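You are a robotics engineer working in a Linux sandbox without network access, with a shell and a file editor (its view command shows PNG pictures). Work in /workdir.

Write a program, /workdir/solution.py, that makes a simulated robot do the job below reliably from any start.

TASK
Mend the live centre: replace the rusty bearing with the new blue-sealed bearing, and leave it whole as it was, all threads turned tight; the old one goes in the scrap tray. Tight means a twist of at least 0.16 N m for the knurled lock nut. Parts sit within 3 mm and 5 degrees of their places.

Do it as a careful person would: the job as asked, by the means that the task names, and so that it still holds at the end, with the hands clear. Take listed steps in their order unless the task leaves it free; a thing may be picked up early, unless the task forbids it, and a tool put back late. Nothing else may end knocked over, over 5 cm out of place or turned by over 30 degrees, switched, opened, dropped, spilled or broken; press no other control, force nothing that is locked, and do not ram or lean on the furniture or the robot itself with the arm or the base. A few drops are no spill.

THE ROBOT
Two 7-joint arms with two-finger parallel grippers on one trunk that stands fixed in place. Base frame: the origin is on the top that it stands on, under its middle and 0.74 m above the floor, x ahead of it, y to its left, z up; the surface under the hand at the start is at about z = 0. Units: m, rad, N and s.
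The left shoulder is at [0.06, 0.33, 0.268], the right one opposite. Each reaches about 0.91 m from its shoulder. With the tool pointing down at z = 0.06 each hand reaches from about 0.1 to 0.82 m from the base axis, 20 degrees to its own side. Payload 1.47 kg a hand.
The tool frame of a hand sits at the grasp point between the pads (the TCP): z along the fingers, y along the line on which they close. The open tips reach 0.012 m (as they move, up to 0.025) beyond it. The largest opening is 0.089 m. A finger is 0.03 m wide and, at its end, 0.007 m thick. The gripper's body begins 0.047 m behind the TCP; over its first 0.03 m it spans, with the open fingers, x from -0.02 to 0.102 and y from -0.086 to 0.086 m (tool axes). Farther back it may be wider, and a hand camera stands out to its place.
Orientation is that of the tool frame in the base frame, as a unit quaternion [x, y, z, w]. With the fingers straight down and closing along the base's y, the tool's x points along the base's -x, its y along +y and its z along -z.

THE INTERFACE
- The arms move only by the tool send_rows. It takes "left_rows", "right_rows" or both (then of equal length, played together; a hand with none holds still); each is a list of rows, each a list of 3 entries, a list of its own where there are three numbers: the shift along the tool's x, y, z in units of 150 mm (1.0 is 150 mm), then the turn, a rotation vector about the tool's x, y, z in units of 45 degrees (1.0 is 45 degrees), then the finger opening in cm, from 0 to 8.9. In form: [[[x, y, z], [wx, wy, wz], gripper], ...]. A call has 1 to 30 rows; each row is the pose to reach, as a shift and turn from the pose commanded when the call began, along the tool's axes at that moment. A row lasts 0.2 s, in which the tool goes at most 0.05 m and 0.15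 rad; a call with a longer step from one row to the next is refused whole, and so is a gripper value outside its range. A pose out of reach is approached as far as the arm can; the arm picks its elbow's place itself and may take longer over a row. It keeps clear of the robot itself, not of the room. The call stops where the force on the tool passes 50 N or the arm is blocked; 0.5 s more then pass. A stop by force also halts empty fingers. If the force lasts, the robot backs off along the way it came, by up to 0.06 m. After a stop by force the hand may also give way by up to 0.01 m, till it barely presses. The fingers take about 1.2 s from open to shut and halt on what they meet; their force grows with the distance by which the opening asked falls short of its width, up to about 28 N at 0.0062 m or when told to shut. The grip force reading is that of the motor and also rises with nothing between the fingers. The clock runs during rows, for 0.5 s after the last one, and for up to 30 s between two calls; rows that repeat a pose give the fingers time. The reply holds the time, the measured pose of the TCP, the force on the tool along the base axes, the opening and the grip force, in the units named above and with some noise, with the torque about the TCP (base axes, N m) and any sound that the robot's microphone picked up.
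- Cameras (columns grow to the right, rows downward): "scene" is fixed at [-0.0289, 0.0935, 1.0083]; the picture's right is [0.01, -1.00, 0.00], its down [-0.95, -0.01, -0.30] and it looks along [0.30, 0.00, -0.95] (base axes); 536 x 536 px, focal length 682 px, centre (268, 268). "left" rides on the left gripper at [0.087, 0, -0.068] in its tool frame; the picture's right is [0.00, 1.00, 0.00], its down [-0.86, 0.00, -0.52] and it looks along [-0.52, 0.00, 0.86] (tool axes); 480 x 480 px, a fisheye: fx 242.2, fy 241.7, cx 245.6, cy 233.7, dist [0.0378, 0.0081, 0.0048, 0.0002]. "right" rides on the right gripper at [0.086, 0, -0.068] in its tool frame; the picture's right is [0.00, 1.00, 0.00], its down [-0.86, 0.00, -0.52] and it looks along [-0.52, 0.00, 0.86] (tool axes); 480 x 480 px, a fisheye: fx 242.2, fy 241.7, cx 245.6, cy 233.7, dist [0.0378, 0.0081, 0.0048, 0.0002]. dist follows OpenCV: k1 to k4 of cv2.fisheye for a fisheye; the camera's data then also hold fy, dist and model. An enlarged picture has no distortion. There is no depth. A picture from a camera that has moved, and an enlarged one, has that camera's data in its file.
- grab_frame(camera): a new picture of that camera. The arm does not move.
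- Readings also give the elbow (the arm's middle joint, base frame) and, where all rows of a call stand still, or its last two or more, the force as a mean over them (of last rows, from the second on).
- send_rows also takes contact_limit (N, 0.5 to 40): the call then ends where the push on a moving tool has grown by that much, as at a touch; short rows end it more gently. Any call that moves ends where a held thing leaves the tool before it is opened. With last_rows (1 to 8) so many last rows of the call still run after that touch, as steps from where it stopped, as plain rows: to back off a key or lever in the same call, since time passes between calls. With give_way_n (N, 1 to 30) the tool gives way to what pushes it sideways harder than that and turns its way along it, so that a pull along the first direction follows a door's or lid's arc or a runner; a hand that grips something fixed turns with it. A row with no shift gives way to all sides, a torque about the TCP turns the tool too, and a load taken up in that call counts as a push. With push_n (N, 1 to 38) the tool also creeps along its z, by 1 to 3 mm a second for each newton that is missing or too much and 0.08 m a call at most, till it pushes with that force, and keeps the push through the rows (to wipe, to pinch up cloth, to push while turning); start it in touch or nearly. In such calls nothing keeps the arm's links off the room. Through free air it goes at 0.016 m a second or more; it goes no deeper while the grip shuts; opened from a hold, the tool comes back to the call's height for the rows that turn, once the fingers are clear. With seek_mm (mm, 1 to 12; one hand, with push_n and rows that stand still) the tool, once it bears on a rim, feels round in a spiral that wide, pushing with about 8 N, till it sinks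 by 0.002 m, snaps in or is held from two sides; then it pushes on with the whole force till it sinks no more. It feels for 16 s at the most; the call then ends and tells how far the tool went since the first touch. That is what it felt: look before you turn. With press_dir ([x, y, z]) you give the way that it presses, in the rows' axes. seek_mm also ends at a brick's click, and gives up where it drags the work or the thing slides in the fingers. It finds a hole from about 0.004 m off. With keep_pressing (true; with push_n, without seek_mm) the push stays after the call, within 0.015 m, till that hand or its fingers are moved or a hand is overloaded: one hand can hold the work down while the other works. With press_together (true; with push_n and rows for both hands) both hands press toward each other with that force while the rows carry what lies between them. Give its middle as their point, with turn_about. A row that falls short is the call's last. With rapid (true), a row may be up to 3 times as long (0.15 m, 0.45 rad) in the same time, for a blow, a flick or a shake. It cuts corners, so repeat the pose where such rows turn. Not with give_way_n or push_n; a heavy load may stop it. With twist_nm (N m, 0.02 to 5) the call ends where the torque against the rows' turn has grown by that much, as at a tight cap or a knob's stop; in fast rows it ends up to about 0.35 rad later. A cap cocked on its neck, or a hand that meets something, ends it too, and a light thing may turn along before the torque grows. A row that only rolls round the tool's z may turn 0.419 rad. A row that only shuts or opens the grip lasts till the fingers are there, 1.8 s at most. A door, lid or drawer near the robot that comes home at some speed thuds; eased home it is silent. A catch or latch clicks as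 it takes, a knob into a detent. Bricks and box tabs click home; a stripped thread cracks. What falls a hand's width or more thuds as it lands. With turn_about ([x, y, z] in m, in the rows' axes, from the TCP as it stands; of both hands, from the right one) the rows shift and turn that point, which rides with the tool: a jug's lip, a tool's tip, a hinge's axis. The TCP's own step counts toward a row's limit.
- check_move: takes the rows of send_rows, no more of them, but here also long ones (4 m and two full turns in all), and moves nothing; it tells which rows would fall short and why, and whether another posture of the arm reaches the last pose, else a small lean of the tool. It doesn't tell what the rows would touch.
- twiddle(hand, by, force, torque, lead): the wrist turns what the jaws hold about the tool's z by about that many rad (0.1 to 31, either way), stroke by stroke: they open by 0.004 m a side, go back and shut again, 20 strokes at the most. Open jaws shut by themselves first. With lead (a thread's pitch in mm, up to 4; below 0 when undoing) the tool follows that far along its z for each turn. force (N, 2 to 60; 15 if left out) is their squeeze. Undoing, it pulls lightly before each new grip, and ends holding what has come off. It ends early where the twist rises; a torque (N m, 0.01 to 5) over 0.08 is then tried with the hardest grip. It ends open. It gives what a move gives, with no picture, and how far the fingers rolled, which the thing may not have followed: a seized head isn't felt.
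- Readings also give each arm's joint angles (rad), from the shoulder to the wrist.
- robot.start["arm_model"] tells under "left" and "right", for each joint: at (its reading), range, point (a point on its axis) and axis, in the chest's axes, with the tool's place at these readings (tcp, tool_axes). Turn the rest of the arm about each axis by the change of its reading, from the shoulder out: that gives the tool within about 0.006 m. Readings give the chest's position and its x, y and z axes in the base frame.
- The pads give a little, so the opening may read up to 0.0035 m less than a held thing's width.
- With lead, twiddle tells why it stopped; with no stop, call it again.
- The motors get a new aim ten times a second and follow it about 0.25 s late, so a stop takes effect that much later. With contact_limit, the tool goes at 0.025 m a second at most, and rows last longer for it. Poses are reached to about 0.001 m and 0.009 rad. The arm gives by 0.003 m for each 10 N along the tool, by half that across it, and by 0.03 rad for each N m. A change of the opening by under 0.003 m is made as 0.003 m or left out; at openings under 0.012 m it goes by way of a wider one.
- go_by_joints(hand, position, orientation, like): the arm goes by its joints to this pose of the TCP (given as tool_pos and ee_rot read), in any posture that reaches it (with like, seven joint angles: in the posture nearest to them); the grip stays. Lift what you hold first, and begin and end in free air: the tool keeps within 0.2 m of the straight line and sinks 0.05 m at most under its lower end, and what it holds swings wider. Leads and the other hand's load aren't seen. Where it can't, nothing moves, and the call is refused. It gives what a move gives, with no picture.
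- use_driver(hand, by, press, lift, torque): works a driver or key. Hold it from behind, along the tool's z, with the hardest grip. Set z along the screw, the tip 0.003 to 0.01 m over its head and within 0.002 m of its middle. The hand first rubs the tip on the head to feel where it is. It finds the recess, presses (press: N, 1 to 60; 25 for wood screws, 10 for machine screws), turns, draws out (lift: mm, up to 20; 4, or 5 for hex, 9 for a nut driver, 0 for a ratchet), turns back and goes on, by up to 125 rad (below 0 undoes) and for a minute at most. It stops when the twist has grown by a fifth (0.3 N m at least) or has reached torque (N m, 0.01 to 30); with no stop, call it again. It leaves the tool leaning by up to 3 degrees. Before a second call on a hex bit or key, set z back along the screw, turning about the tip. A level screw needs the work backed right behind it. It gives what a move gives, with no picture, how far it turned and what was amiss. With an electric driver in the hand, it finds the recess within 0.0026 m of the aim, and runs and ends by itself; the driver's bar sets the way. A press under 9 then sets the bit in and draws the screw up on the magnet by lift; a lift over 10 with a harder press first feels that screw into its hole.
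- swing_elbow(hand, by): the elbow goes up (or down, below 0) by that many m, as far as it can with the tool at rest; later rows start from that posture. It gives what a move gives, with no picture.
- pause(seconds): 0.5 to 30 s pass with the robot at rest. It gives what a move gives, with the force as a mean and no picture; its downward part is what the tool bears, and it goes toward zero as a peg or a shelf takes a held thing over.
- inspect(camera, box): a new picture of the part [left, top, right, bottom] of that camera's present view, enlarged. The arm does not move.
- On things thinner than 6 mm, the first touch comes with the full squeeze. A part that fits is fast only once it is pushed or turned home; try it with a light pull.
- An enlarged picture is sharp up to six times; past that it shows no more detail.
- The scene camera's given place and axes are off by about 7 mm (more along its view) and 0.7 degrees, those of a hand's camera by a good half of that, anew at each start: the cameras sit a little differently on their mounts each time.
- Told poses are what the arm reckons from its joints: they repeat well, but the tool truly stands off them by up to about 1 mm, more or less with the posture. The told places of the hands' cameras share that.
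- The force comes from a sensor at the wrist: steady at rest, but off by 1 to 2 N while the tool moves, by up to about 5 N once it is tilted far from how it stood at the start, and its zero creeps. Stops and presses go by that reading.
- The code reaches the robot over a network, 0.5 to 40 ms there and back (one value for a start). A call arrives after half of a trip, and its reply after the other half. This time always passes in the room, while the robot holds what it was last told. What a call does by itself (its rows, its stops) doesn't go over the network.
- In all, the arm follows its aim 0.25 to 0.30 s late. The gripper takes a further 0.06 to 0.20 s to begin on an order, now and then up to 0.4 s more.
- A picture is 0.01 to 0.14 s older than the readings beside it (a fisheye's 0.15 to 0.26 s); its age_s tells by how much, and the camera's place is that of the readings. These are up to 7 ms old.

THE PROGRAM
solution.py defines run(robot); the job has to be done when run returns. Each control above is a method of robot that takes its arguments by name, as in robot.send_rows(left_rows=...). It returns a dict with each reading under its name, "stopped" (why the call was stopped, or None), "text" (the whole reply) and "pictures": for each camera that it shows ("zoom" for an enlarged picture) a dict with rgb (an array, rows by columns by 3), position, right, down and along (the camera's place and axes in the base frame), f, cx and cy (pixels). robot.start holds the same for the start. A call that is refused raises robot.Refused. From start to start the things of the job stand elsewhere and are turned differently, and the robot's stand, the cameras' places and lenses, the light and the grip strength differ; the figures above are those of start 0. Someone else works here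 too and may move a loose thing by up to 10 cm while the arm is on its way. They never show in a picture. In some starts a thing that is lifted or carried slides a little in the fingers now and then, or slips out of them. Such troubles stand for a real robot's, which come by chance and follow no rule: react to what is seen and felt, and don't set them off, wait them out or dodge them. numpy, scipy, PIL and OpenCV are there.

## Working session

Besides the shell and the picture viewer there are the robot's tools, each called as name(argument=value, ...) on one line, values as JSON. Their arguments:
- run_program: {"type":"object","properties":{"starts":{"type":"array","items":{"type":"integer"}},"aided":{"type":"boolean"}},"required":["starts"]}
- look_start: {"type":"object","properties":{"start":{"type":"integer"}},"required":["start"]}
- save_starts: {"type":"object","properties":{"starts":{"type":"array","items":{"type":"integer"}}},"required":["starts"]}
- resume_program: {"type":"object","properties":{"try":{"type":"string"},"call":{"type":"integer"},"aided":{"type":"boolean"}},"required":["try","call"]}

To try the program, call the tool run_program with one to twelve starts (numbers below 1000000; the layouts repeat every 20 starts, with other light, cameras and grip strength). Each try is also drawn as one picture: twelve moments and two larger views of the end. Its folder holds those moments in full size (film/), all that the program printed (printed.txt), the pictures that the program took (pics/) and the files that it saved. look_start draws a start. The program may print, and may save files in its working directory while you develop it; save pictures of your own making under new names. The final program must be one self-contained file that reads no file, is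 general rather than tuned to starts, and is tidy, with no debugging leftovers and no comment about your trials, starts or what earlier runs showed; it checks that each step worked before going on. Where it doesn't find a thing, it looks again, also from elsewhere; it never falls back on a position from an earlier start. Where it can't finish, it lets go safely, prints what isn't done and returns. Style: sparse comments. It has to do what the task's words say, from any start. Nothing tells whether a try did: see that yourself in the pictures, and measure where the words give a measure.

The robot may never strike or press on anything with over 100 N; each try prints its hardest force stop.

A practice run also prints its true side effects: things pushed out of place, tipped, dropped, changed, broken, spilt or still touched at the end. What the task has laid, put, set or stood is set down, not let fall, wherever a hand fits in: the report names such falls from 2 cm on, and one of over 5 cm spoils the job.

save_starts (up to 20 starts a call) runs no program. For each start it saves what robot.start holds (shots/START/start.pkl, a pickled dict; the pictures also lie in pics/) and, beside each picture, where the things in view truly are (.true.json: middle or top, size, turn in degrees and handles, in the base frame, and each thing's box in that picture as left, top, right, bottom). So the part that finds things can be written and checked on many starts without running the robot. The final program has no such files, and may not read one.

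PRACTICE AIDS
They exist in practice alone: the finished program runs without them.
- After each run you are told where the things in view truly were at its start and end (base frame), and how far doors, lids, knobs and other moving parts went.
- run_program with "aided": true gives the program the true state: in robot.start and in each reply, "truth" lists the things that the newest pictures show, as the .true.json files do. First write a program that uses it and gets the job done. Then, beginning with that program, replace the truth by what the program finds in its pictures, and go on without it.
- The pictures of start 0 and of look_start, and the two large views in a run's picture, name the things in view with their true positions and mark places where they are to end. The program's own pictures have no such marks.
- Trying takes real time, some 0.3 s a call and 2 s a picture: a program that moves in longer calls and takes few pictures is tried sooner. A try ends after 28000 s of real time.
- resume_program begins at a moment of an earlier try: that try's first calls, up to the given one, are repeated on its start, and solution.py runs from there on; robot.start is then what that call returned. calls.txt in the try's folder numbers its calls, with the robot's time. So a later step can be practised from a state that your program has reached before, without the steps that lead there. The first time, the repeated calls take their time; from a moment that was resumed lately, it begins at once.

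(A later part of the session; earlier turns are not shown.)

```bash
cd /workdir; python3 -c "
import pickle, json, numpy as np
for i in range(20):
    L=set()
    for c in ['scene','left','right']:
        for t in json.load(open(f'shots/{i}/pics/000_{c}.true.json'))['things']:
            if t['name']=='leaflet': L.add((tuple(t['centre']),t['yaw'],tuple(t['size'])))
    print(i,L)
"
python3 -c "
import cv2, numpy as np
a=cv2.imread('shots/10/pics/000_scene.png')[130:420,0:290]
b=cv2.imread('shots/11/pics/000_scene.png')[240:390,190:340]
cv2.imwrite('pics/a.png',np.hstack([cv2.resize(a,(870,870),interpolation=cv2.INTER_CUBIC),cv2.resize(b,(870,870),interpolation=cv2.INTER_CUBIC)]))
"
```

```text
0 {((0.524, 0.221, 0.133), -93.0, (0.42, 0.193, 0.265))}
1 {((0.501, 0.111, 0.133), -85.0, (0.42, 0.193, 0.265))}
2 {((0.414, 0.388, 0.133), -100.0, (0.42, 0.193, 0.265)), ((0.489, -0.18, 0.133), -90.0, (0.42, 0.193, 0.265))}
3 {((0.581, 0.134, 0.133), -90.0, (0.42, 0.193, 0.265))}
4 {((0.547, 0.143, 0.133), -83.0, (0.42, 0.193, 0.265))}
5 {((0.508, 0.06, 0.133), -85.0, (0.42, 0.193, 0.265))}
6 {((0.532, 0.034, 0.133), -97.0, (0.42, 0.193, 0.265))}
7 {((0.489, -0.18, 0.133), -90.0, (0.42, 0.193, 0.265))}
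8 {((0.475, -0.079, 0.133), -106.0, (0.42, 0.193, 0.265)), ((0.489, -0.78, 0.133), -90.0, (0.42, 0.193, 0.265))}
9 {((0.382, 0.494, 0.133), -90.0, (0.42, 0.193, 0.265)), ((0.489, -0.18, 0.133), -90.0, (0.42, 0.193, 0.265))}
10 {((0.489, -0.18, 0.133), -90.0, (0.42, 0.193, 0.265))}
11 {((0.513, 0.044, 0.133), -80.0, (0.42, 0.193, 0.265))}
12 {((0.489, -0.78, 0.133), -90.0, (0.42, 0.193, 0.265)), ((0.474, -0.064, 0.133), -106.0, (0.42, 0.193, 0.265))}
13 {((0.554, 0.171, 0.133), -99.0, (0.42, 0.193, 0.265))}
14 {((0.355, 0.022, 0.133), -35.0, (0.42, 0.193, 0.265))}
15 {((0.489, -0.18, 0.133), -90.0, (0.42, 0.193, 0.265))}
16 {((0.521, 0.123, 0.133), -84.0, (0.42, 0.193, 0.265))}
17 {((0.489, -0.18, 0.133), -90.0, (0.42, 0.193, 0.265))}
18 {((0.516, 0.045, 0.133), -89.0, (0.42, 0.193, 0.265))}
19 {((0.489, -0.18, 0.133), -90.0, (0.42, 0.193, 0.265))}
```

View /workdir/pics/a.png

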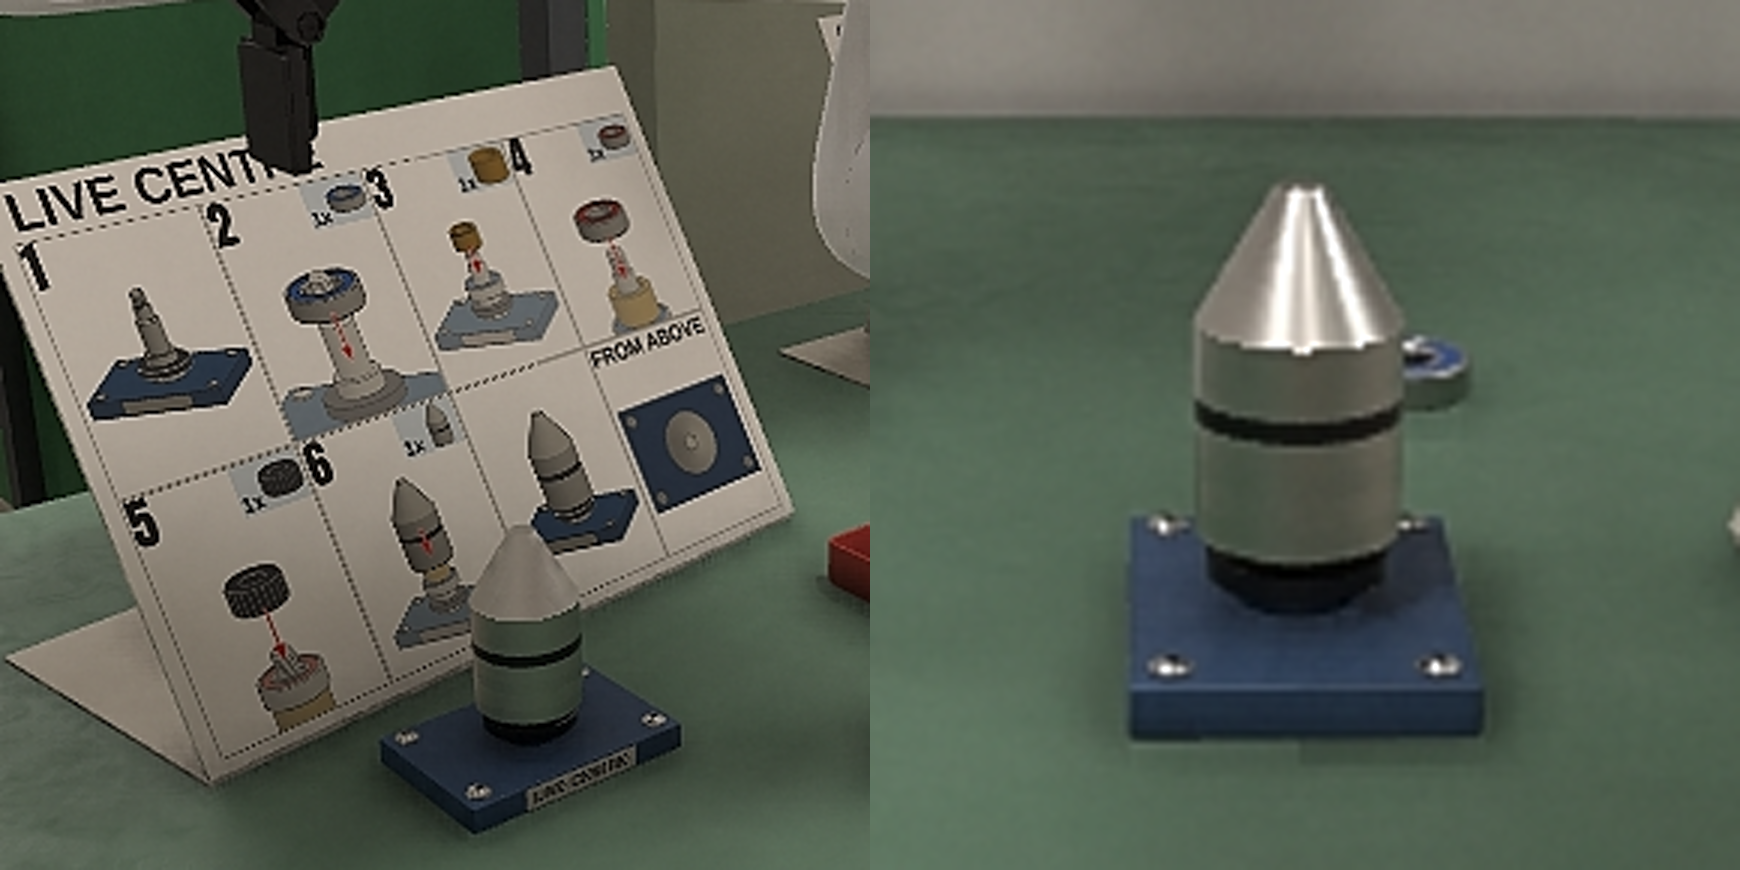

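```bash
mkdir -p /workdir/dev; cd /workdir; cat > dev/lib0.py <<'EOF'
import numpy as np, cv2, pickle
from scipy.spatial.transform import Rotation as Rot

def down(yaw=0.0, tilt=0.0):
    return Rot.from_euler('z', yaw) * Rot.from_quat([0, 1, 0, 0]) * Rot.from_euler('y', tilt)

class Hand:
    def __init__(s, robot, name):
        s.robot, s.name = robot, name
        s.r = robot.start
        s.grip = 8.9 if s.width > 0.085 else 0
    @property
    def pos(s): return np.array(s.r[s.name + '_tool_pos'])
    @property
    def rot(s): return Rot.from_quat(s.r[s.name + '_ee_rot'])
    @property
    def width(s): return s.r[s.name + '_grip_width']
    @property
    def force(s): return np.array(s.r[s.name + '_wrist_force'])
    def show(s, tag):
        r = s.r
        print(tag, 't=%.1f' % r['clock'], r[s.name + '_tool_pos'], np.round(np.degrees((s.rot * down().inv()).as_rotvec()), 2), 'F', r[s.name + '_wrist_force'], 'T', r[s.name + '_ft_torque'], 'w', s.width, 'g', r[s.name + '_grasp_force'], r['stopped'])
    def rows(s, rows, **kw):
        s.r = s.robot.send_rows(**{s.name + '_rows': rows}, **kw)
        return s.r
    def move(s, pos=None, rot=None, step=0.04, hold=0, grip=None, **kw):
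        if grip is not None: s.grip = grip
        pos = s.pos if pos is None else np.array(pos, float)
        rot = s.rot if rot is None else rot
        while True:
            d = s.rot.inv().apply(pos - s.pos)
            w = (s.rot.inv() * rot).as_rotvec()
            n = max(1, int(np.ceil(max(np.linalg.norm(d) / step, np.linalg.norm(w) / 0.14))))
            m = min(n, 30 - hold)
            rows = [[list(d * k / n / 0.15), list(w * k / n / (np.pi / 4)), s.grip] for k in range(1, m + 1)]
            rows += [rows[-1]] * hold
            r = s.rows(rows, **kw)
            if m == n or r['stopped']: return r
    def jaws(s, g, n=1):
        s.grip = g
        return s.rows([[[0, 0, 0], [0, 0, 0], g]] * n)
    def zoom(s, p, half, cam=None):
        cam = cam or s.name
        f = s.robot.grab_frame(camera=cam)
        u, v = project(f['pictures'][cam], p)
        return s.robot.inspect(camera=cam, box=[int(u - half), int(v - half), int(u + half), int(v + half)])

def project(pic, p):
    d = np.asarray(p, float) - pic['position']
    x, y, z = d @ pic['right'], d @ pic['down'], d @ pic['along']
    if pic.get('model') == 'fisheye':
        r = np.hypot(x, y); t = np.arctan2(r, z); k = pic['dist']
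        td = t * (1 + k[0] * t**2 + k[1] * t**4 + k[2] * t**6 + k[3] * t**8)
        return np.array([pic['cx'] + pic['f'] * td * x / r, pic['cy'] + pic['fy'] * td * y / r]).T
    return np.array([pic['cx'] + pic['f'] * x / z, pic['cy'] + pic.get('fy', pic['f']) * y / z]).T
EOF
cat dev/lib0.py > solution.py; cat >> solution.py <<'EOF'

def run(robot):
    T = {t['name']: t for t in robot.start['truth']}
    print(robot.start['truth'])
    h = Hand(robot, 'left')
    c = np.array(T['cone head']['centre'])
    r = robot.inspect(camera='scene', box=[20, 0, 190, 170])
    print(r['text'], r.keys(), {k: (v if k != 'rgb' else v.shape) for k, v in r['pictures']['zoom'].items()})
    r = robot.inspect(camera='scene', box=[170, 20, 340, 190])
    r = h.move([c[0], c[1], 0.3], down()); h.show('over')
    print(r['text'], r.keys(), r['pictures'].keys())
    r = h.move([c[0], c[1], 0.17], down()); h.show('over')
    r = h.zoom([c[0], c[1], 0.08], 60)
    print(r['text'], r.keys(), {k: (v if k != 'rgb' else v.shape) for k, v in r['pictures']['zoom'].items()})
    print(r.get('truth'))
    h.move([c[0], c[1], 0.080], down(), contact_limit=8); h.show('down')
    h.jaws(0); h.show('shut')
    h.zoom([c[0], c[1], 0.08], 100)
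    r = h.move([c[0], c[1], 0.09], down(), step=0.003, hold=2); h.show('lift')
    print(r['text'])
    h.move([c[0], c[1], 0.17], down(), step=0.01, hold=2); h.show('lift')
    h.zoom([c[0], c[1], 0.06], 60)
    h.move([c[0], c[1] - 0.13, 0.17], down()); h.show('side')
    r = h.move([c[0], c[1] - 0.13, 0.06], down()); h.show('side')
    r = h.move([c[0], c[1] - 0.13, 0.04], down(), contact_limit=4); h.show('set')
    print(r['text'])
    h.jaws(8.9); h.show('open')
    h.move([c[0], c[1] - 0.13, 0.14], down()); h.show('up')
    h.move([c[0], c[1], 0.14], down()); h.show('over')
    r = h.zoom([c[0], c[1], 0.06], 70)
    print(r.get('truth'))
    h.move([c[0] - 0.06, c[1], 0.06], down(0, 0)); h.show('over')
    r = h.zoom([c[0], c[1], 0.06], 80)
    print(r.get('truth'))
EOF
```

```text
(no output)
```

run_program(starts=[3], aided=true)

```text
start 3: the program ran to its end; ended at 24 s after 25 calls; force stops 0; side effects: none; picture: runs/002_start3/film.png
truly, at the start (base frame, m): blue-sealed bearing middle [0.392, 0.158, 0.006], turned -57.0 degrees; cone head middle [0.26, 0.16, 0.076], turned -90.0 degrees; centre scrap top [0.26, -0.14, 0.004], turned -90.0 degrees; leaflet middle [0.581, 0.134, 0.133], turned -90.0 degrees; scrap tray middle [0.26, -0.14, 0.014], turned -90.0 degrees
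truly, at the end (base frame, m): blue-sealed bearing middle [0.392, 0.158, 0.006], turned -57.0 degrees; brass spacer middle [0.26, 0.16, 0.057], turned -90.0 degrees; red-sealed bearing middle [0.26, 0.16, 0.072], turned -90.0 degrees; cone head middle [0.258, 0.03, 0.044], turned -90.0 degrees; knurled lock nut middle [0.26, 0.16, 0.084], turned -90.0 degrees; rusty bearing middle [0.26, 0.16, 0.042], turned -90.0 degrees; centre scrap top [0.26, -0.14, 0.004], turned -90.0 degrees; leaflet middle [0.581, 0.134, 0.133], turned -90.0 degrees; scrap tray middle [0.26, -0.14, 0.014], turned -90.0 degrees
2, 0.012], 'yaw': -57.0, 'tilt': 0, 'foot_top_z': [0.0, 0.012]}, {'name': 'brass spacer', 'centre': [0.26, 0.16, 0.057], 'size': [0.03, 0.03, 0.018], 'yaw': -90.0, 'tilt': 0, 'foot_top_z': [0.048, 0.066]}, {'name': 'red-sealed bearing', 'centre': [0.26, 0.16, 0.072], 'size': [0.035, 0.035, 0.011], 'yaw': -90.0, 'tilt': 0, 'foot_top_z': [0.066, 0.077]}, {'name': 'cone head', 'centre': [0.258, 0.03, 0.044], 'size': [0.052, 0.052, 0.089], 'yaw': -90.0, 'tilt': 0, 'foot_top_z': [0.0, 0.089]}, {'name': 'knurled lock nut', 'centre': [0.26, 0.16, 0.084], 'size': [0.03, 0.03, 0.013], 'yaw': -90.0, 'tilt': 0, 'foot_top_z': [0.077, 0.09]}, {'name': 'rusty bearing', 'centre': [0.26, 0.16, 0.042], 'size': [0.042, 0.042, 0.012], 'yaw': -90.0, 'tilt': 0, 'foot_top_z': [0.036, 0.048]}, {'name': 'centre scrap', 'top': [0.26, -0.14, 0.004], 'size': [0.124, 0.094], 'yaw': -90.0}, {'name': 'leaflet', 'centre': [0.581, 0.134, 0.133], 'size': [0.42, 0.193, 0.265], 'yaw': -90.0, 'tilt': 0, 'foot_top_z': [0.0, 0.265]}, {'name': 'scrap tray', 'centre': [0.26, -0.14, 0.014], 'size': [0.13, 0.1, 0.028], 'yaw': -90.0, 'tilt': 0, 'foot_top_z': [0.0, 0.028]}]
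over t=24.0 [0.1997, 0.1598, 0.0603] [ 0.23  0.23 -0.11] F [0.1, -0.4, 0.2] T [0.06, 0.03, 0.0] w 0.0889 g 0.0 None
[{'name': 'blue-sealed bearing', 'centre': [0.392, 0.158, 0.006], 'size': [0.042, 0.042, 0.012], 'yaw': -57.0, 'tilt': 0, 'foot_top_z': [0.0, 0.012]}, {'name': 'brass spacer', 'centre': [0.26, 0.16, 0.057], 'size': [0.03, 0.03, 0.018], 'yaw': -90.0, 'tilt': 0, 'foot_top_z': [0.048, 0.066]}, {'name': 'red-sealed bearing', 'centre': [0.26, 0.16, 0.072], 'size': [0.035, 0.035, 0.011], 'yaw': -90.0, 'tilt': 0, 'foot_top_z': [0.066, 0.077]}, {'name': 'cone head', 'centre': [0.258, 0.03, 0.044], 'size': [0.052, 0.052, 0.089], 'yaw': -90.0, 'tilt': 0, 'foot_top_z': [0.0, 0.089]}, {'name': 'knurled lock nut', 'centre': [0.26, 0.16, 0.084], 'size': [0.03, 0.03, 0.013], 'yaw': -90.0, 'tilt': 0, 'foot_top_z': [0.077, 0.09]}, {'name': 'rusty bearing', 'centre': [0.26, 0.16, 0.042], 'size': [0.042, 0.042, 0.012], 'yaw': -90.0, 'tilt': 0, 'foot_top_z': [0.036, 0.048]}, {'name': 'centre scrap', 'top': [0.26, -0.14, 0.004], 'size': [0.124, 0.094], 'yaw': -90.0}, {'name': 'leaflet', 'centre': [0.581, 0.134, 0.133], 'size': [0.42, 0.193, 0.265], 'yaw': -90.0, 'tilt': 0, 'foot_top_z': [0.0, 0.265]}, {'name': 'scrap tray', 'centre': [0.26, -0.14, 0.014], 'size': [0.13, 0.1, 0.028], 'yaw': -90.0, 'tilt': 0, 'foot_top_z': [0.0, 0.028]}]
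```

```bash
cd /workdir; ls -R runs/002_start3 | head -100; cut -c1-600 runs/002_start3/printed.txt; cat runs/002_start3/calls.txt | cut -c1-200
```

```text
runs/002_start3:
calls.txt
film
film.png
pics
printed.txt
solution.py

runs/002_start3/film:
00_0s.png
01_0s.png
02_8s.png
03_8s.png
04_8s.png
05_14s.png
06_14s.png
07_20s.png
08_20s.png
09_20s.png
10_24s.png
11_24s.png

runs/002_start3/pics:
000_left.json
000_left.png
000_right.json
000_right.png
000_scene.json
000_scene.png
001_zoom.json
001_zoom.png
002_zoom.json
002_zoom.png
005_left.json
005_left.png
006_zoom.json
006_zoom.png
010_left.json
010_left.png
011_zoom.json
011_zoom.png
015_left.json
015_left.png
016_zoom.json
016_zoom.png
024_left.json
024_left.png
025_zoom.json
025_zoom.png
027_left.json
027_left.png
028_zoom.json
028_zoom.png
[{'name': 'blue-sealed bearing', 'centre': [0.392, 0.158, 0.006], 'size': [0.042, 0.042, 0.012], 'yaw': -57.0, 'tilt': 0, 'foot_top_z': [0.0, 0.012]}, {'name': 'cone head', 'centre': [0.26, 0.16, 0.076], 'size': [0.052, 0.052, 0.089], 'yaw': -90.0, 'tilt': 0, 'foot_top_z': [0.032, 0.121]}, {'name': 'centre scrap', 'top': [0.26, -0.14, 0.004], 'size': [0.124, 0.094], 'yaw': -90.0}, {'name': 'leaflet', 'centre': [0.581, 0.134, 0.133], 'size': [0.42, 0.193, 0.265], 'yaw': -90.0, 'tilt': 0, 'foot_top_z': [0.0, 0.265]}, {'name': 'scrap tray', 'centre': [0.26, -0.14, 0.014], 'size': [0.13, 0.1, 0.02
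3.15 times; it has an f, cx and cy of its own dict_keys(['stopped', 'text', '3.15 times; it has an f, cx and cy of its own', 'truth', 'pictures']) {'position': array([-0.0783,  0.0727,  0.9511]), 'right': array([ 0.0233, -0.9997,  0.    ]), 'down': array([-0.9119, -0.0213, -0.4099]), 'along': array([ 0.4098,  0.0096, -0.9121]), 'f': 2078.3, 'cx': 781.9, 'cy': 845.0, 'age_s': 0.103, 'rgb': (536, 536, 3)}
over t=1.8 [0.2596, 0.1598, 0.2996] [0.11 0.   0.  ] F [0.3, 0.2, -0.1] T [-0.04, 0.05, 0.0] w 0.0889 g 0.0 None
clock: 1.8
left_tool_pos: [0.2596, 0.1598, 0.2996]
left_ee_rot: [0.0, 1.0, 0.001, 0.0]
left_wrist_force: [0.3, 0.2, -0.1]
left_ft_torque: [-0.04, 0.05, 0.0]
left_grip_width: 0.0889
left_grasp_force: 0.0
left_joint angles: [1.518, -0.923, -0.524, 2.442, -0.41, 1.557, -1.953]
left_elbow: [0.0748, 0.5371, 0.4811]
right_tool_pos: [0.4626, 0.0078, 0.3367]
right_ee_rot: [0.0, 1.0, 0.0, 0.0]
right_wrist_force: [0.1, 0.0, 0.0]
right_ft_torque: [0.0, 0.01, 0.0]
right_grip_width: 0.0889
right_grasp_force: 0.0
right_joint angles: [0.538, 0.168, 0.18, 1.527, -0.03, 1.45, -2.423]
right_elbow: [0.1409, -0.271, 0.548]
left joints allow a turn about the tool's z of: [2.269, -6.283]
chest position: [-0.0001, -0.0001, 0.2678]
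chest axes: [[1.0, 0.0, 0.0], [0.0, 1.0, 0.0], [0.0, 0.0, 1.0]] dict_keys(['stopped', 'text', 'clock', 'left_tool_pos', 'left_ee_rot', 'left_wrist_force', 'left_ft_torque', 'left_grip_width', 'left_grasp_force', 'left_joint angles', 'left_elbow', 'right_tool_pos', 'right_ee_rot', 'right_wrist_force', 'right_ft_torque', 'right_grip_width', 'right_grasp_force', 'right_joint angles', 'right_elbow', "left joints allow a turn about the tool's z of", 'chest position', 'chest axes', 'truth', 'pictures']) dict_keys([])
over t=3.2 [0.2604, 0.1601, 0.1704] [0.   0.23 0.11] F [0.1, -0.1, 0.0] T [0.01, 0.02, 0.0] w 0.0889 g 0.0 None
3.83 times; it has an f, cx and cy of its own dict_keys(['stopped', 'text', '3.83 times; it has an f, cx and cy of its own', 'truth', 'pictures']) {'position': array([0.1735, 0.1589, 0.2382]), 'right': array([-2.e-04,  1.e+00,  1.e-03]), 'down': array([ 8.573e-01, -3.000e-04,  5.149e-01]), 'along': array([ 0.5149,  0.001 , -0.8573]), 'f': 926.5, 'cx': 238.1, 'cy': 284.0, 'age_s': 0.174, 'rgb': (480, 480, 3)}
[{'name': 'blue-sealed bearing', 'centre': [0.392, 0.158, 0.006], 'size': [0.042, 0.042, 0.012], 'yaw': -57.0, 'tilt': 0, 'foot_top_z': [0.0, 0.012]}, {'name': 'cone head', 'centre': [0.26, 0.16, 0.076], 'size': [0.052, 0.052, 0.089], 'yaw': -90.0, 'tilt': 0, 'foot_top_z': [0.032, 0.121]}, {'name': 'centre scrap', 'top': [0.26, -0.14, 0.004], 'size': [0.124, 0.094], 'yaw': -90.0}, {'name': 'leaflet', 'centre': [0.581, 0.134, 0.133], 'size': [0.42, 0.193, 0.265], 'yaw': -90.0, 'tilt': 0, 'foot_top_z': [0.0, 0.265]}, {'name': 'scrap tray', 'centre': [0.26, -0.14, 0.014], 'size': [0.13, 0.1, 0.02
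down t=7.5 [0.2605, 0.1602, 0.0801] [0. 0. 0.] F [0.0, -0.5, -0.2] T [0.08, 0.0, 0.01] w 0.0889 g 0.1 None
shut t=9.7 [0.2605, 0.1602, 0.0802] [ 0.   -0.34  0.  ] F [0.2, -0.2, 0.4] T [0.05, 0.03, 0.01] w 0.0519 g 27.6 None
lift t=11.5 [0.2602, 0.1594, 0.0899] [0.   0.23 0.  ] F [0.2, -0.3, -6.2] T [0.06, 0.03, 0.01] w 0.0519 g 27.8 None
clock: 11.5
left_tool_pos: [0.2602, 0.1594, 0.0899]
left_ee_rot: [0.0, 1.0, 0.0, -0.002]
left_wrist_force: [0.2, -0.3, -6.2]
left_mean force: [0.07, -0.15, -6.15]
left_ft_torque: [0.06, 0.03, 0.01]
left_grip_width: 0.0519
left_grasp_force: 27.8
left_joint angles: [1.497, -0.703, -0.915, 2.89, -0.726, 0.878, -1.906]
left_elbow: [0.0889, 0.4981, 0.5121]
right_tool_pos: [0.4626, 0.0079, 0.3367]
right_ee_rot: [0.0, 1.0, 0.0, 0.0]
right_wrist_force: [0.1, -0.2, 0.1]
right_mean force: [0.1, -0.05, -0.03]
right_ft_torque: [0.03, 0.01, 0.0]
right_grip_width: 0.0889
right_grasp_force: 0.0
right_joint angles: [0.538, 0.168, 0.18, 1.527, -0.03, 1.45, -2.423]
right_elbow: [0.1409, -0.271, 0.548]
left joints allow a turn about the tool's z of: [1.396, -6.283]
chest position: [-0.0001, -0.0001, 0.2678]
chest axes: [[1.0, 0.0, -0.0001], [0.0, 1.0, 0.0], [0.0001, 0.0, 1.0]]
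lift t=14.3 [0.2596, 0.1607, 0.1698] [ 0.   -0.34 -0.11] F [-0.1, -0.3, -6.3] T [0.06, -0.01, 0.0] w 0.0519 g 27.2 None
side t=15.9 [0.26, 0.0295, 0.1703] [-0.11 -0.23 -0.11] F [0.0, -0.1, -6.1] T [0.01, 0.0, 0.0] w 0.0519 g 27.6 None
side t=17.1 [0.2591, 0.0305, 0.06] [-0.11  0.34 -0.11] F [0.0, 0.5, -6.3] T [-0.05, 0.0, 0.01] w 0.0519 g 27.8 None
set t=18.6 [0.2587, 0.0297, 0.0482] [-0.11  0.34 -0.11] F [-0.3, -0.4, -6.1] T [0.06, -0.06, 0.01] w 0.0519 g 27.4 stopped in row 1 (left hand): the force on the tool changed by as much as was asked; the commanded pose now lies on the row's line, as far along as the tool got
clock: 18.6
left_tool_pos: [0.2587, 0.0297, 0.0482]
left_ee_rot: [0.001, 1.0, -0.001, -0.003]
left_wrist_force: [-0.3, -0.4, -6.1]
left_ft_torque: [0.06, -0.06, 0.01]
left_grip_width: 0.0519
left_grasp_force: 27.4
left_joint angles: [1.991, 0.014, -1.002, 2.642, 0.035, 0.494, -2.185]
left_elbow: [0.0871, 0.282, 0.5611]
right_tool_pos: [0.4626, 0.0079, 0.3367]
right_ee_rot: [0.0, 1.0, 0.0, 0.0]
right_wrist_force: [0.1, 0.0, -0.2]
right_ft_torque: [-0.01, 0.01, 0.0]
right_grip_width: 0.0889
right_grasp_force: 0.0
right_joint angles: [0.538, 0.168, 0.18, 1.527, -0.03, 1.45, -2.423]
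right_elbow: [0.1409, -0.271, 0.548]
left joints allow a turn about the tool's z of: [0.873, -5.934]
chest position: [-0.0001, -0.0001, 0.2678]
chest axes: [[1.0, 0.0, -0.0001], [0.0, 1.0, 0.0], [0.0001, 0.0, 1.0]]
stopped in row 1 (left hand): the force on the tool changed by as much as was asked; the commanded pose now lies on the row's line, as far along as the tool got
open t=20.0 [0.2599, 0.0297, 0.0482] [-0.11  0.34 -0.11] F [0.0, -0.5, -0.4] T [0.08, 0.0, 0.0] w 0.0889 g 0.1 None
up t=21.2 [0.26, 0.0302, 0.1395] [ 0.   -0.34  0.46] F [0.2, -0.2, -0.5] T [0.04, 0.04, 0.0] w 0.0889 g 0.0 None
over t=22.6 [0.2602, 0.16, 0.1401] [ 0.    0.23 -0.11] F [-0.3, -1.0, 0.1] T [0.15, -0.05, 0.0] w 0.0889 g 0.0 None
[{'name': 'blue-sealed bearing', 'centre': [0.392, 0.158, 0.006], 'size': [0.042, 0.042, 0.012], 'yaw': -57.0, 'tilt': 0, 'foot_top_z': [0.0, 0.012]}, {'name': 'brass spacer', 'centre': [0.26, 0.16, 0.057], 'size': [0.03, 0.03, 0.018], 'yaw': -90.0, 'tilt': 0, 'foot_top_z': [0.048, 0.066]}, {'name': 'red-sealed bearing', 'centre': [0.26, 0.16, 0.072], 'size': [0.035, 0.035, 0.011], 'yaw': -90.0, 'tilt': 0, 'foot_top_z': [0.066, 0.077]}, {'name': 'cone head', 'centre': [0.258, 0.03, 0.044], 'size': [0.052, 0.052, 0.089], 'yaw': -90.0, 'tilt': 0, 'foot_top_z': [0.0, 0.089]}, {'name': 'knurled lo
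over t=24.0 [0.1997, 0.1598, 0.0603] [ 0.23  0.23 -0.11] F [0.1, -0.4, 0.2] T [0.06, 0.03, 0.0] w 0.0889 g 0.0 None
[{'name': 'blue-sealed bearing', 'centre': [0.392, 0.158, 0.006], 'size': [0.042, 0.042, 0.012], 'yaw': -57.0, 'tilt': 0, 'foot_top_z': [0.0, 0.012]}, {'name': 'brass spacer', 'centre': [0.26, 0.16, 0.057], 'size': [0.03, 0.03, 0.018], 'yaw': -90.0, 'tilt': 0, 'foot_top_z': [0.048, 0.066]}, {'name': 'red-sealed bearing', 'centre': [0.26, 0.16, 0.072], 'size': [0.035, 0.035, 0.011], 'yaw': -90.0, 'tilt': 0, 'foot_top_z': [0.066, 0.077]}, {'name': 'cone head', 'centre': [0.258, 0.03, 0.044], 'size': [0.052, 0.052, 0.089], 'yaw': -90.0, 'tilt': 0, 'foot_top_z': [0.0, 0.089]}, {'name': 'knurled lo
1 0.1 s inspect
2 0.1 s inspect
3 1.8 s send_rows
4 3.2 s send_rows
5 3.3 s grab_frame
6 3.3 s inspect
7 7.5 s send_rows
8 9.7 s send_rows
9 9.7 s grab_frame
10 9.7 s inspect
11 11.5 s send_rows
12 14.3 s send_rows
13 14.4 s grab_frame
14 14.4 s inspect
15 15.9 s send_rows
16 17.1 s send_rows
17 18.6 s send_rows
18 20.0 s send_rows
19 21.2 s send_rows
20 22.6 s send_rows
21 22.6 s grab_frame
22 22.6 s inspect
23 24.0 s send_rows
24 24.0 s grab_frame
25 24.1 s inspect
```

View /workdir/runs/002_start3/film.png

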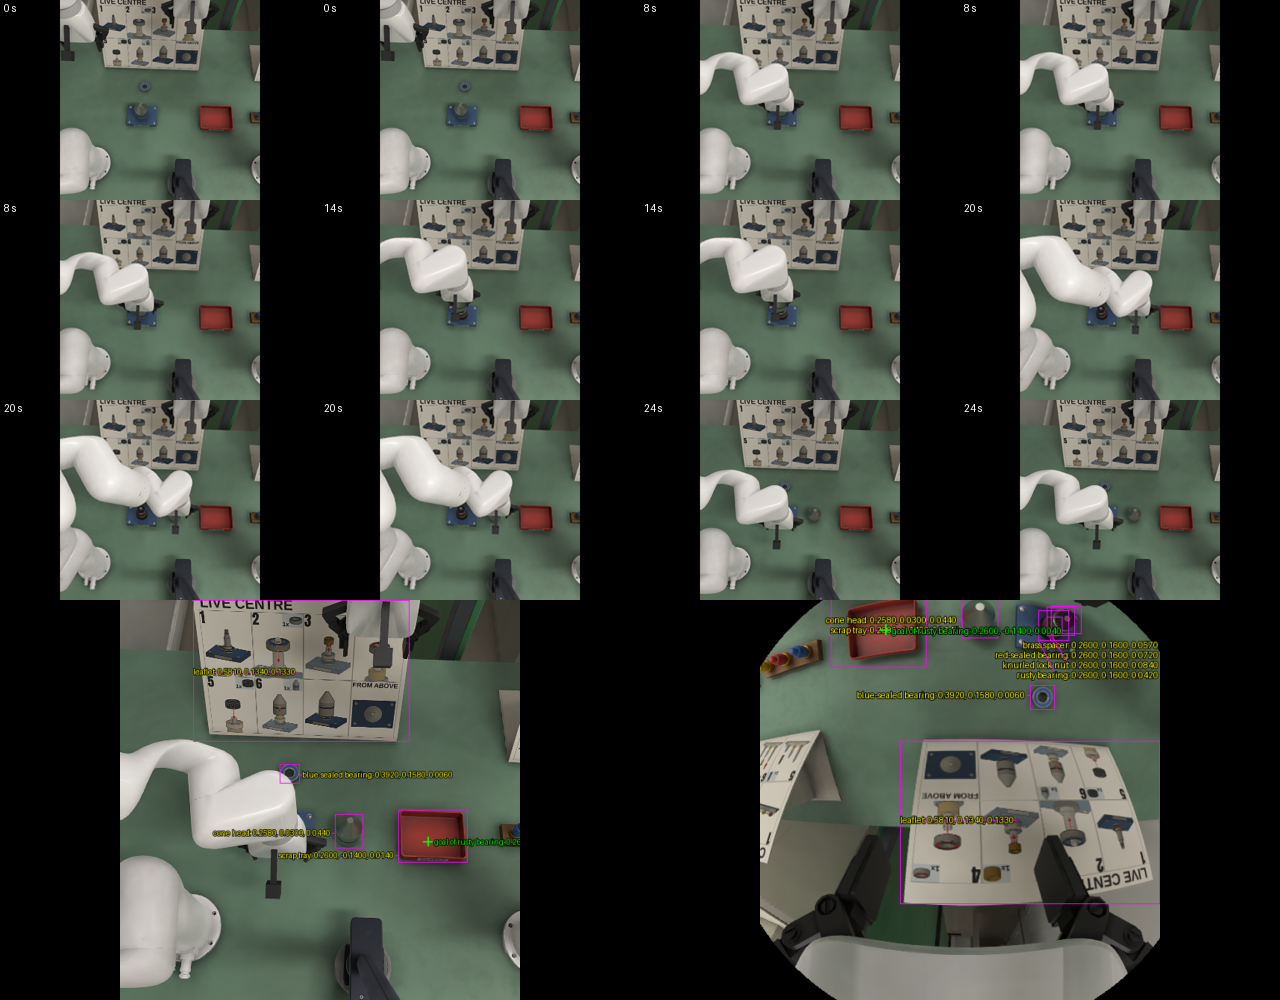

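```bash
cd /workdir; cat > dev/mont.py <<'EOF'
import sys, cv2, numpy as np
def mont(files, out, cols=3, size=480, label=True):
    ims=[]
    for f in files:
        im=cv2.imread(f) if isinstance(f,str) else f
        s=size/max(im.shape[:2])
        im=cv2.resize(im,None,fx=s,fy=s,interpolation=cv2.INTER_AREA if s<1 else cv2.INTER_CUBIC)
        t=np.zeros((size,size,3),np.uint8); t[:im.shape[0],:im.shape[1]]=im[:size,:size]
        if label and isinstance(f,str): cv2.putText(t,'/'.join(f.split('/')[-3:]).replace('pics/','').replace('.png',''),(3,14),0,0.45,(0,255,255),1)
        ims.append(t)
    while len(ims)%cols: ims.append(np.zeros_like(ims[0]))
    cv2.imwrite(out,np.vstack([np.hstack(ims[k:k+cols]) for k in range(0,len(ims),cols)]))
if __name__=='__main__':
    mont(sys.argv[4:],sys.argv[1],int(sys.argv[2]),int(sys.argv[3]))
EOF
P=runs/002_start3/pics; python3 dev/mont.py pics/a.png 4 480 $P/005_left.png $P/006_zoom.png $P/010_left.png $P/011_zoom.png $P/024_left.png $P/025_zoom.png $P/027_left.png $P/028_zoom.png $P/001_zoom.png $P/002_zoom.png $P/015_left.png $P/016_zoom.png
```

```text
(no output)
```

View /workdir/pics/a.png

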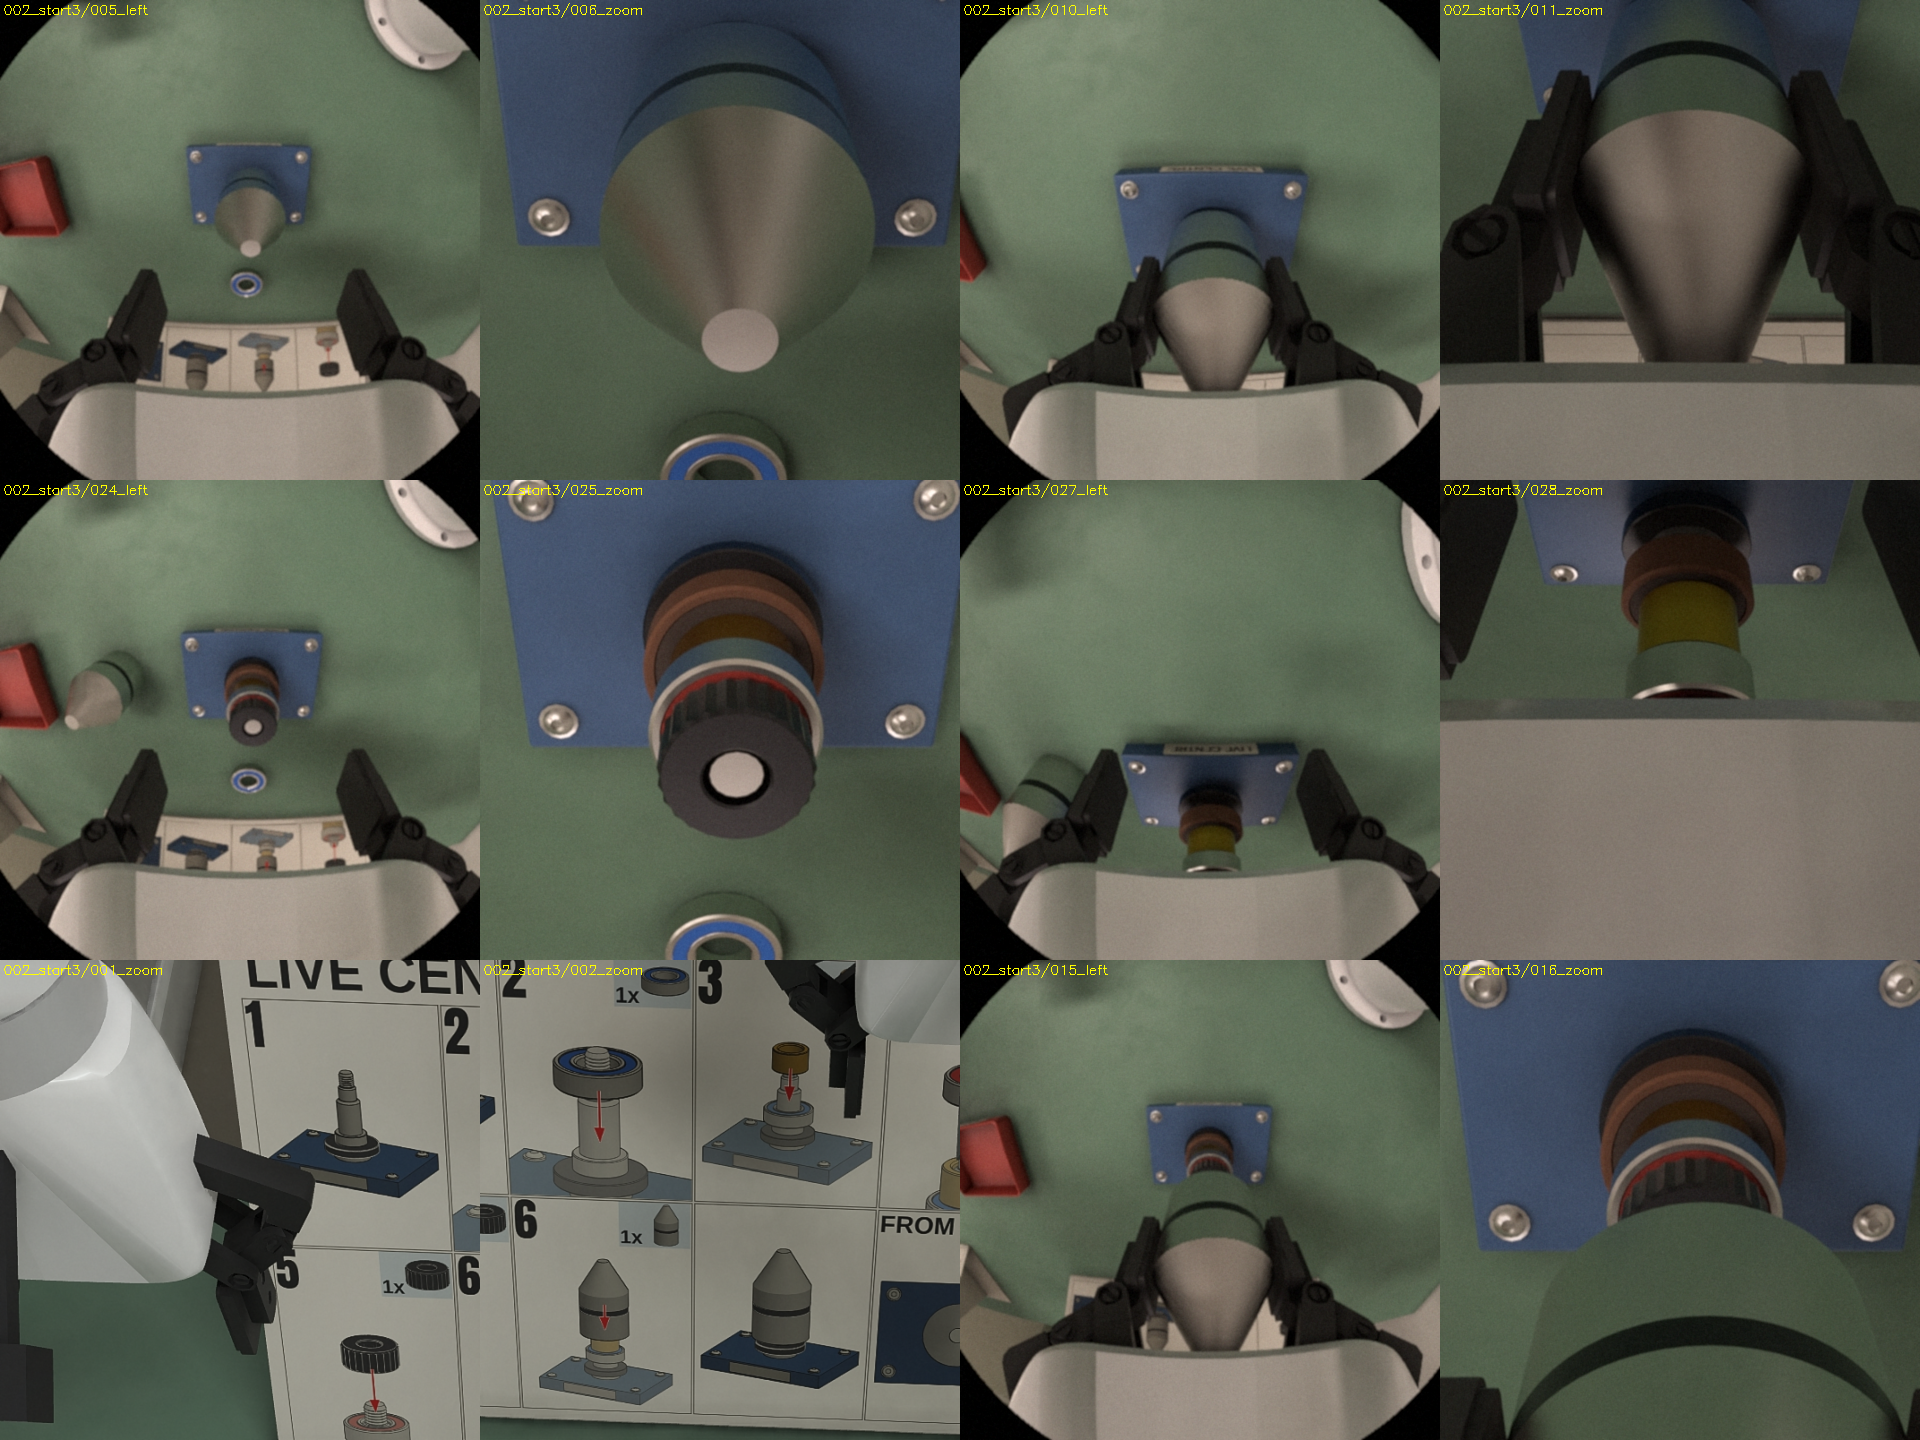

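```bash
cd /workdir; cat dev/lib0.py > solution.py; cat >> solution.py <<'EOF'

def txt(r):
    print('   |', ' | '.join(l for l in r['text'].split('\n') if not l.startswith(('left_', 'right_', 'chest', 'clock'))))

def run(robot):
    h = Hand(robot, 'left')
    c = np.array([0.26, 0.16])
    h.move([0.24, 0.27, 0.14], down())
    h.move([0.24, 0.27, 0.04], down())
    for g in [8.9, 7, 6, 5.2, 4.2, 3.5, 3.0, 1.5, 0]:
        h.jaws(g)
        h.move([0.24, 0.27, 0.03], down())
        h.move([0.24, 0.27, 0.005], down(), step=0.001, contact_limit=3); h.show('touch %.1f' % g)
        h.move([0.24, 0.27, 0.035], down())
    h.move([0.24, 0.27, 0.14], down(), grip=5)
    h.move([*c, 0.14], down()); h.show('over')
    for k in range(3):
        h.move([*c, 0.14], down()); h.show('over')
    h.move([*c, 0.103], down(), contact_limit=5); h.show('at nut')
    h.jaws(0); h.show('shut')
    h.r = r = robot.twiddle(hand='left', by=-6.28, force=30, torque=0.6, lead=-1.5); h.show('tw'); txt(r)
    print(r['text'])
    r = robot.grab_frame(camera='left')
    print([t for t in r['truth'] if 'nut' in t['name']])
    h.r = r = robot.twiddle(hand='left', by=-30, force=30, torque=0.6, lead=-1.5); h.show('tw'); txt(r)
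    r = robot.grab_frame(camera='left')
    print([t for t in r['truth'] if 'nut' in t['name']])
EOF
```

```text
(no output)
```

resume_program(try="002_start3", call=20, aided=true)

```text
start 3: the program ran to its end; ended at 172 s after 49 calls; force stops 0; side effects: none; picture: runs/003_start3/film.png
truly, at the start (base frame, m): blue-sealed bearing middle [0.392, 0.158, 0.006], turned -57.0 degrees; cone head middle [0.26, 0.16, 0.076], turned -90.0 degrees; centre scrap top [0.26, -0.14, 0.004], turned -90.0 degrees; leaflet middle [0.581, 0.134, 0.133], turned -90.0 degrees; scrap tray middle [0.26, -0.14, 0.014], turned -90.0 degrees
truly, at the end (base frame, m): blue-sealed bearing middle [0.392, 0.158, 0.006], turned -57.0 degrees; brass spacer middle [0.26, 0.16, 0.057], turned -90.0 degrees; red-sealed bearing middle [0.26, 0.16, 0.072], turned -90.0 degrees; cone head middle [0.258, 0.03, 0.044], turned -90.0 degrees; knurled lock nut middle [0.26, 0.16, 0.09], turned 55.0 degrees; rusty bearing middle [0.26, 0.16, 0.042], turned -90.0 degrees; centre scrap top [0.26, -0.14, 0.004], turned -90.0 degrees; leaflet middle [0.581, 0.134, 0.133], turned -90.0 degrees; scrap tray middle [0.26, -0.14, 0.014], turned -90.0 degrees
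manded pose now lies on the row's line, as far along as the tool got
touch 0.0 t=70.8 [0.24, 0.2698, 0.0247] [ 0.34 -0.23  0.11] F [-0.3, -0.1, 0.3] T [0.03, -0.04, 0.0] w 0.0 g 22.6 stopped in row 7 (left hand): the force on the tool changed by as much as was asked; the commanded pose now lies on the row's line, as far along as the tool got
over t=73.9 [0.2598, 0.1599, 0.1403] [0.11 0.11 0.  ] F [0.2, -0.1, 0.2] T [0.02, 0.02, -0.01] w 0.0495 g 0.1 None
over t=74.7 [0.2598, 0.16, 0.1403] [-0.11  0.    0.  ] F [0.2, 0.0, 0.0] T [0.01, 0.03, 0.0] w 0.0495 g 0.1 None
over t=75.5 [0.2598, 0.16, 0.1403] [-0.11  0.    0.  ] F [0.0, 0.1, 0.1] T [-0.01, -0.01, 0.0] w 0.0495 g 0.2 None
over t=76.3 [0.2609, 0.1599, 0.1391] [-0.11  0.    0.  ] F [-0.2, -0.1, -0.4] T [0.01, -0.03, 0.0] w 0.0495 g 0.2 None
at nut t=78.3 [0.2593, 0.1607, 0.1034] [-0.11  0.    0.  ] F [-0.1, 0.1, 0.2] T [0.0, -0.02, -0.01] w 0.0495 g 0.0 None
shut t=79.7 [0.2593, 0.1603, 0.1036] [-0.23  0.    0.  ] F [-0.6, -2.5, 0.0] T [-0.05, -0.02, -0.01] w 0.0299 g 28.4 None
tw t=105.3 [0.2601, 0.1597, 0.106] [  0.36   0.18 179.66] F [-0.2, 0.0, -0.2] T [0.01, -0.04, 0.01] w 0.0451 g 0.1 None
   | fingers rolled: -6.283 | strokes: 3
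clock: 105.3
left_tool_pos: [0.2601, 0.1597, 0.106]
left_ee_rot: [1.0, -0.003, -0.002, 0.001]
left_wrist_force: [-0.2, 0.0, -0.2]
left_mean force: [-0.1, -0.17, -0.1]
left_ft_torque: [0.01, -0.04, 0.01]
left_grip_width: 0.0451
left_grasp_force: 0.1
left_joint angles: [0.682, -0.541, 0.024, 2.918, 0.024, 0.766, 0.679]
left_elbow: [-0.023, 0.3961, 0.546]
right_tool_pos: [0.4626, 0.008, 0.3367]
right_ee_rot: [0.0, 1.0, 0.0, 0.0]
right_wrist_force: [-0.1, 0.1, 0.4]
right_mean force: [-0.01, 0.17, 0.4]
right_ft_torque: [-0.01, -0.01, 0.0]
right_grip_width: 0.0889
right_grasp_force: 0.2
right_joint angles: [0.538, 0.168, 0.182, 1.527, -0.031, 1.45, -2.423]
right_elbow: [0.1409, -0.271, 0.548]
chest position: [-0.0001, -0.0001, 0.2678]
chest axes: [[1.0, 0.0, 0.0], [0.0, 1.0, 0.0], [0.0, 0.0, 1.0]]
fingers rolled: -6.283
strokes: 3
[{'name': 'knurled lock nut', 'centre': [0.26, 0.16, 0.086], 'size': [0.03, 0.03, 0.013], 'yaw': -106.0, 'tilt': 0, 'foot_top_z': [0.079, 0.092]}]
tw t=172.0 [0.2602, 0.159, 0.1109] [ -0.23  -0.46 -20.04] F [-0.2, -0.5, 0.0] T [0.07, -0.04, -0.01] w 0.0444 g 0.0 None
   | fingers rolled: -15.359 | strokes: 6
[{'name': 'knurled lock nut', 'centre': [0.26, 0.16, 0.09], 'size': [0.03, 0.03, 0.013], 'yaw': 55.0, 'tilt': 0, 'foot_top_z': [0.083, 0.096]}]
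```

```bash
cd /workdir; grep touch runs/003_start3/printed.txt | cut -c1-140; tail -8 runs/003_start3/calls.txt
```

```text
touch 8.9 t=29.9 [0.2402, 0.2704, 0.0184] [-0.11  0.   -0.11] F [0.0, 1.2, 0.3] T [0.09, -0.03, 0.02] w 0.0884 g 0.1 stopped in row 14 (left
touch 7.0 t=35.8 [0.2396, 0.27, 0.019] [-0.11 -0.11 -0.11] F [0.2, -0.1, 1.0] T [0.07, 0.01, -0.01] w 0.0695 g 0.3 stopped in row 13 (left h
touch 6.0 t=41.4 [0.2405, 0.2696, 0.0213] [ 0.   -0.11 -0.11] F [-0.1, -0.5, 0.6] T [0.08, -0.04, 0.0] w 0.0596 g 0.1 stopped in row 11 (lef
touch 5.2 t=46.6 [0.2401, 0.2694, 0.0227] [0.11 0.11 0.11] F [-0.2, -0.2, 0.5] T [0.04, 0.0, 0.0] w 0.0517 g 0.1 stopped in row 9 (left hand
touch 4.2 t=51.6 [0.2396, 0.27, 0.0241] [0.   0.   0.11] F [0.1, -0.3, 0.3] T [0.03, -0.02, 0.0] w 0.0416 g 0.0 stopped in row 9 (left hand)
touch 3.5 t=56.4 [0.2393, 0.2698, 0.0248] [-0.11 -0.11  0.11] F [0.4, -0.1, 0.8] T [0.04, 0.01, 0.0] w 0.0348 g 0.6 stopped in row 7 (left h
touch 3.0 t=60.9 [0.2396, 0.2706, 0.0251] [ 0.   -0.23  0.11] F [0.3, -0.4, 0.5] T [0.06, 0.02, 0.01] w 0.0297 g 0.2 stopped in row 7 (left 
touch 1.5 t=66.0 [0.2399, 0.2698, 0.0255] [-0.11  0.34  0.11] F [0.0, -0.3, 0.4] T [0.05, 0.01, 0.01] w 0.0147 g 0.1 stopped in row 7 (left 
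touch 0.0 t=70.8 [0.24, 0.2698, 0.0247] [ 0.34 -0.23  0.11] F [-0.3, -0.1, 0.3] T [0.03, -0.04, 0.0] w 0.0 g 22.6 stopped in row 7 (left han
62 75.5 s send_rows
63 76.3 s send_rows
64 78.3 s send_rows
65 79.7 s send_rows
66 105.3 s twiddle
67 105.3 s grab_frame
68 172.0 s twiddle
69 172.0 s grab_frame
```

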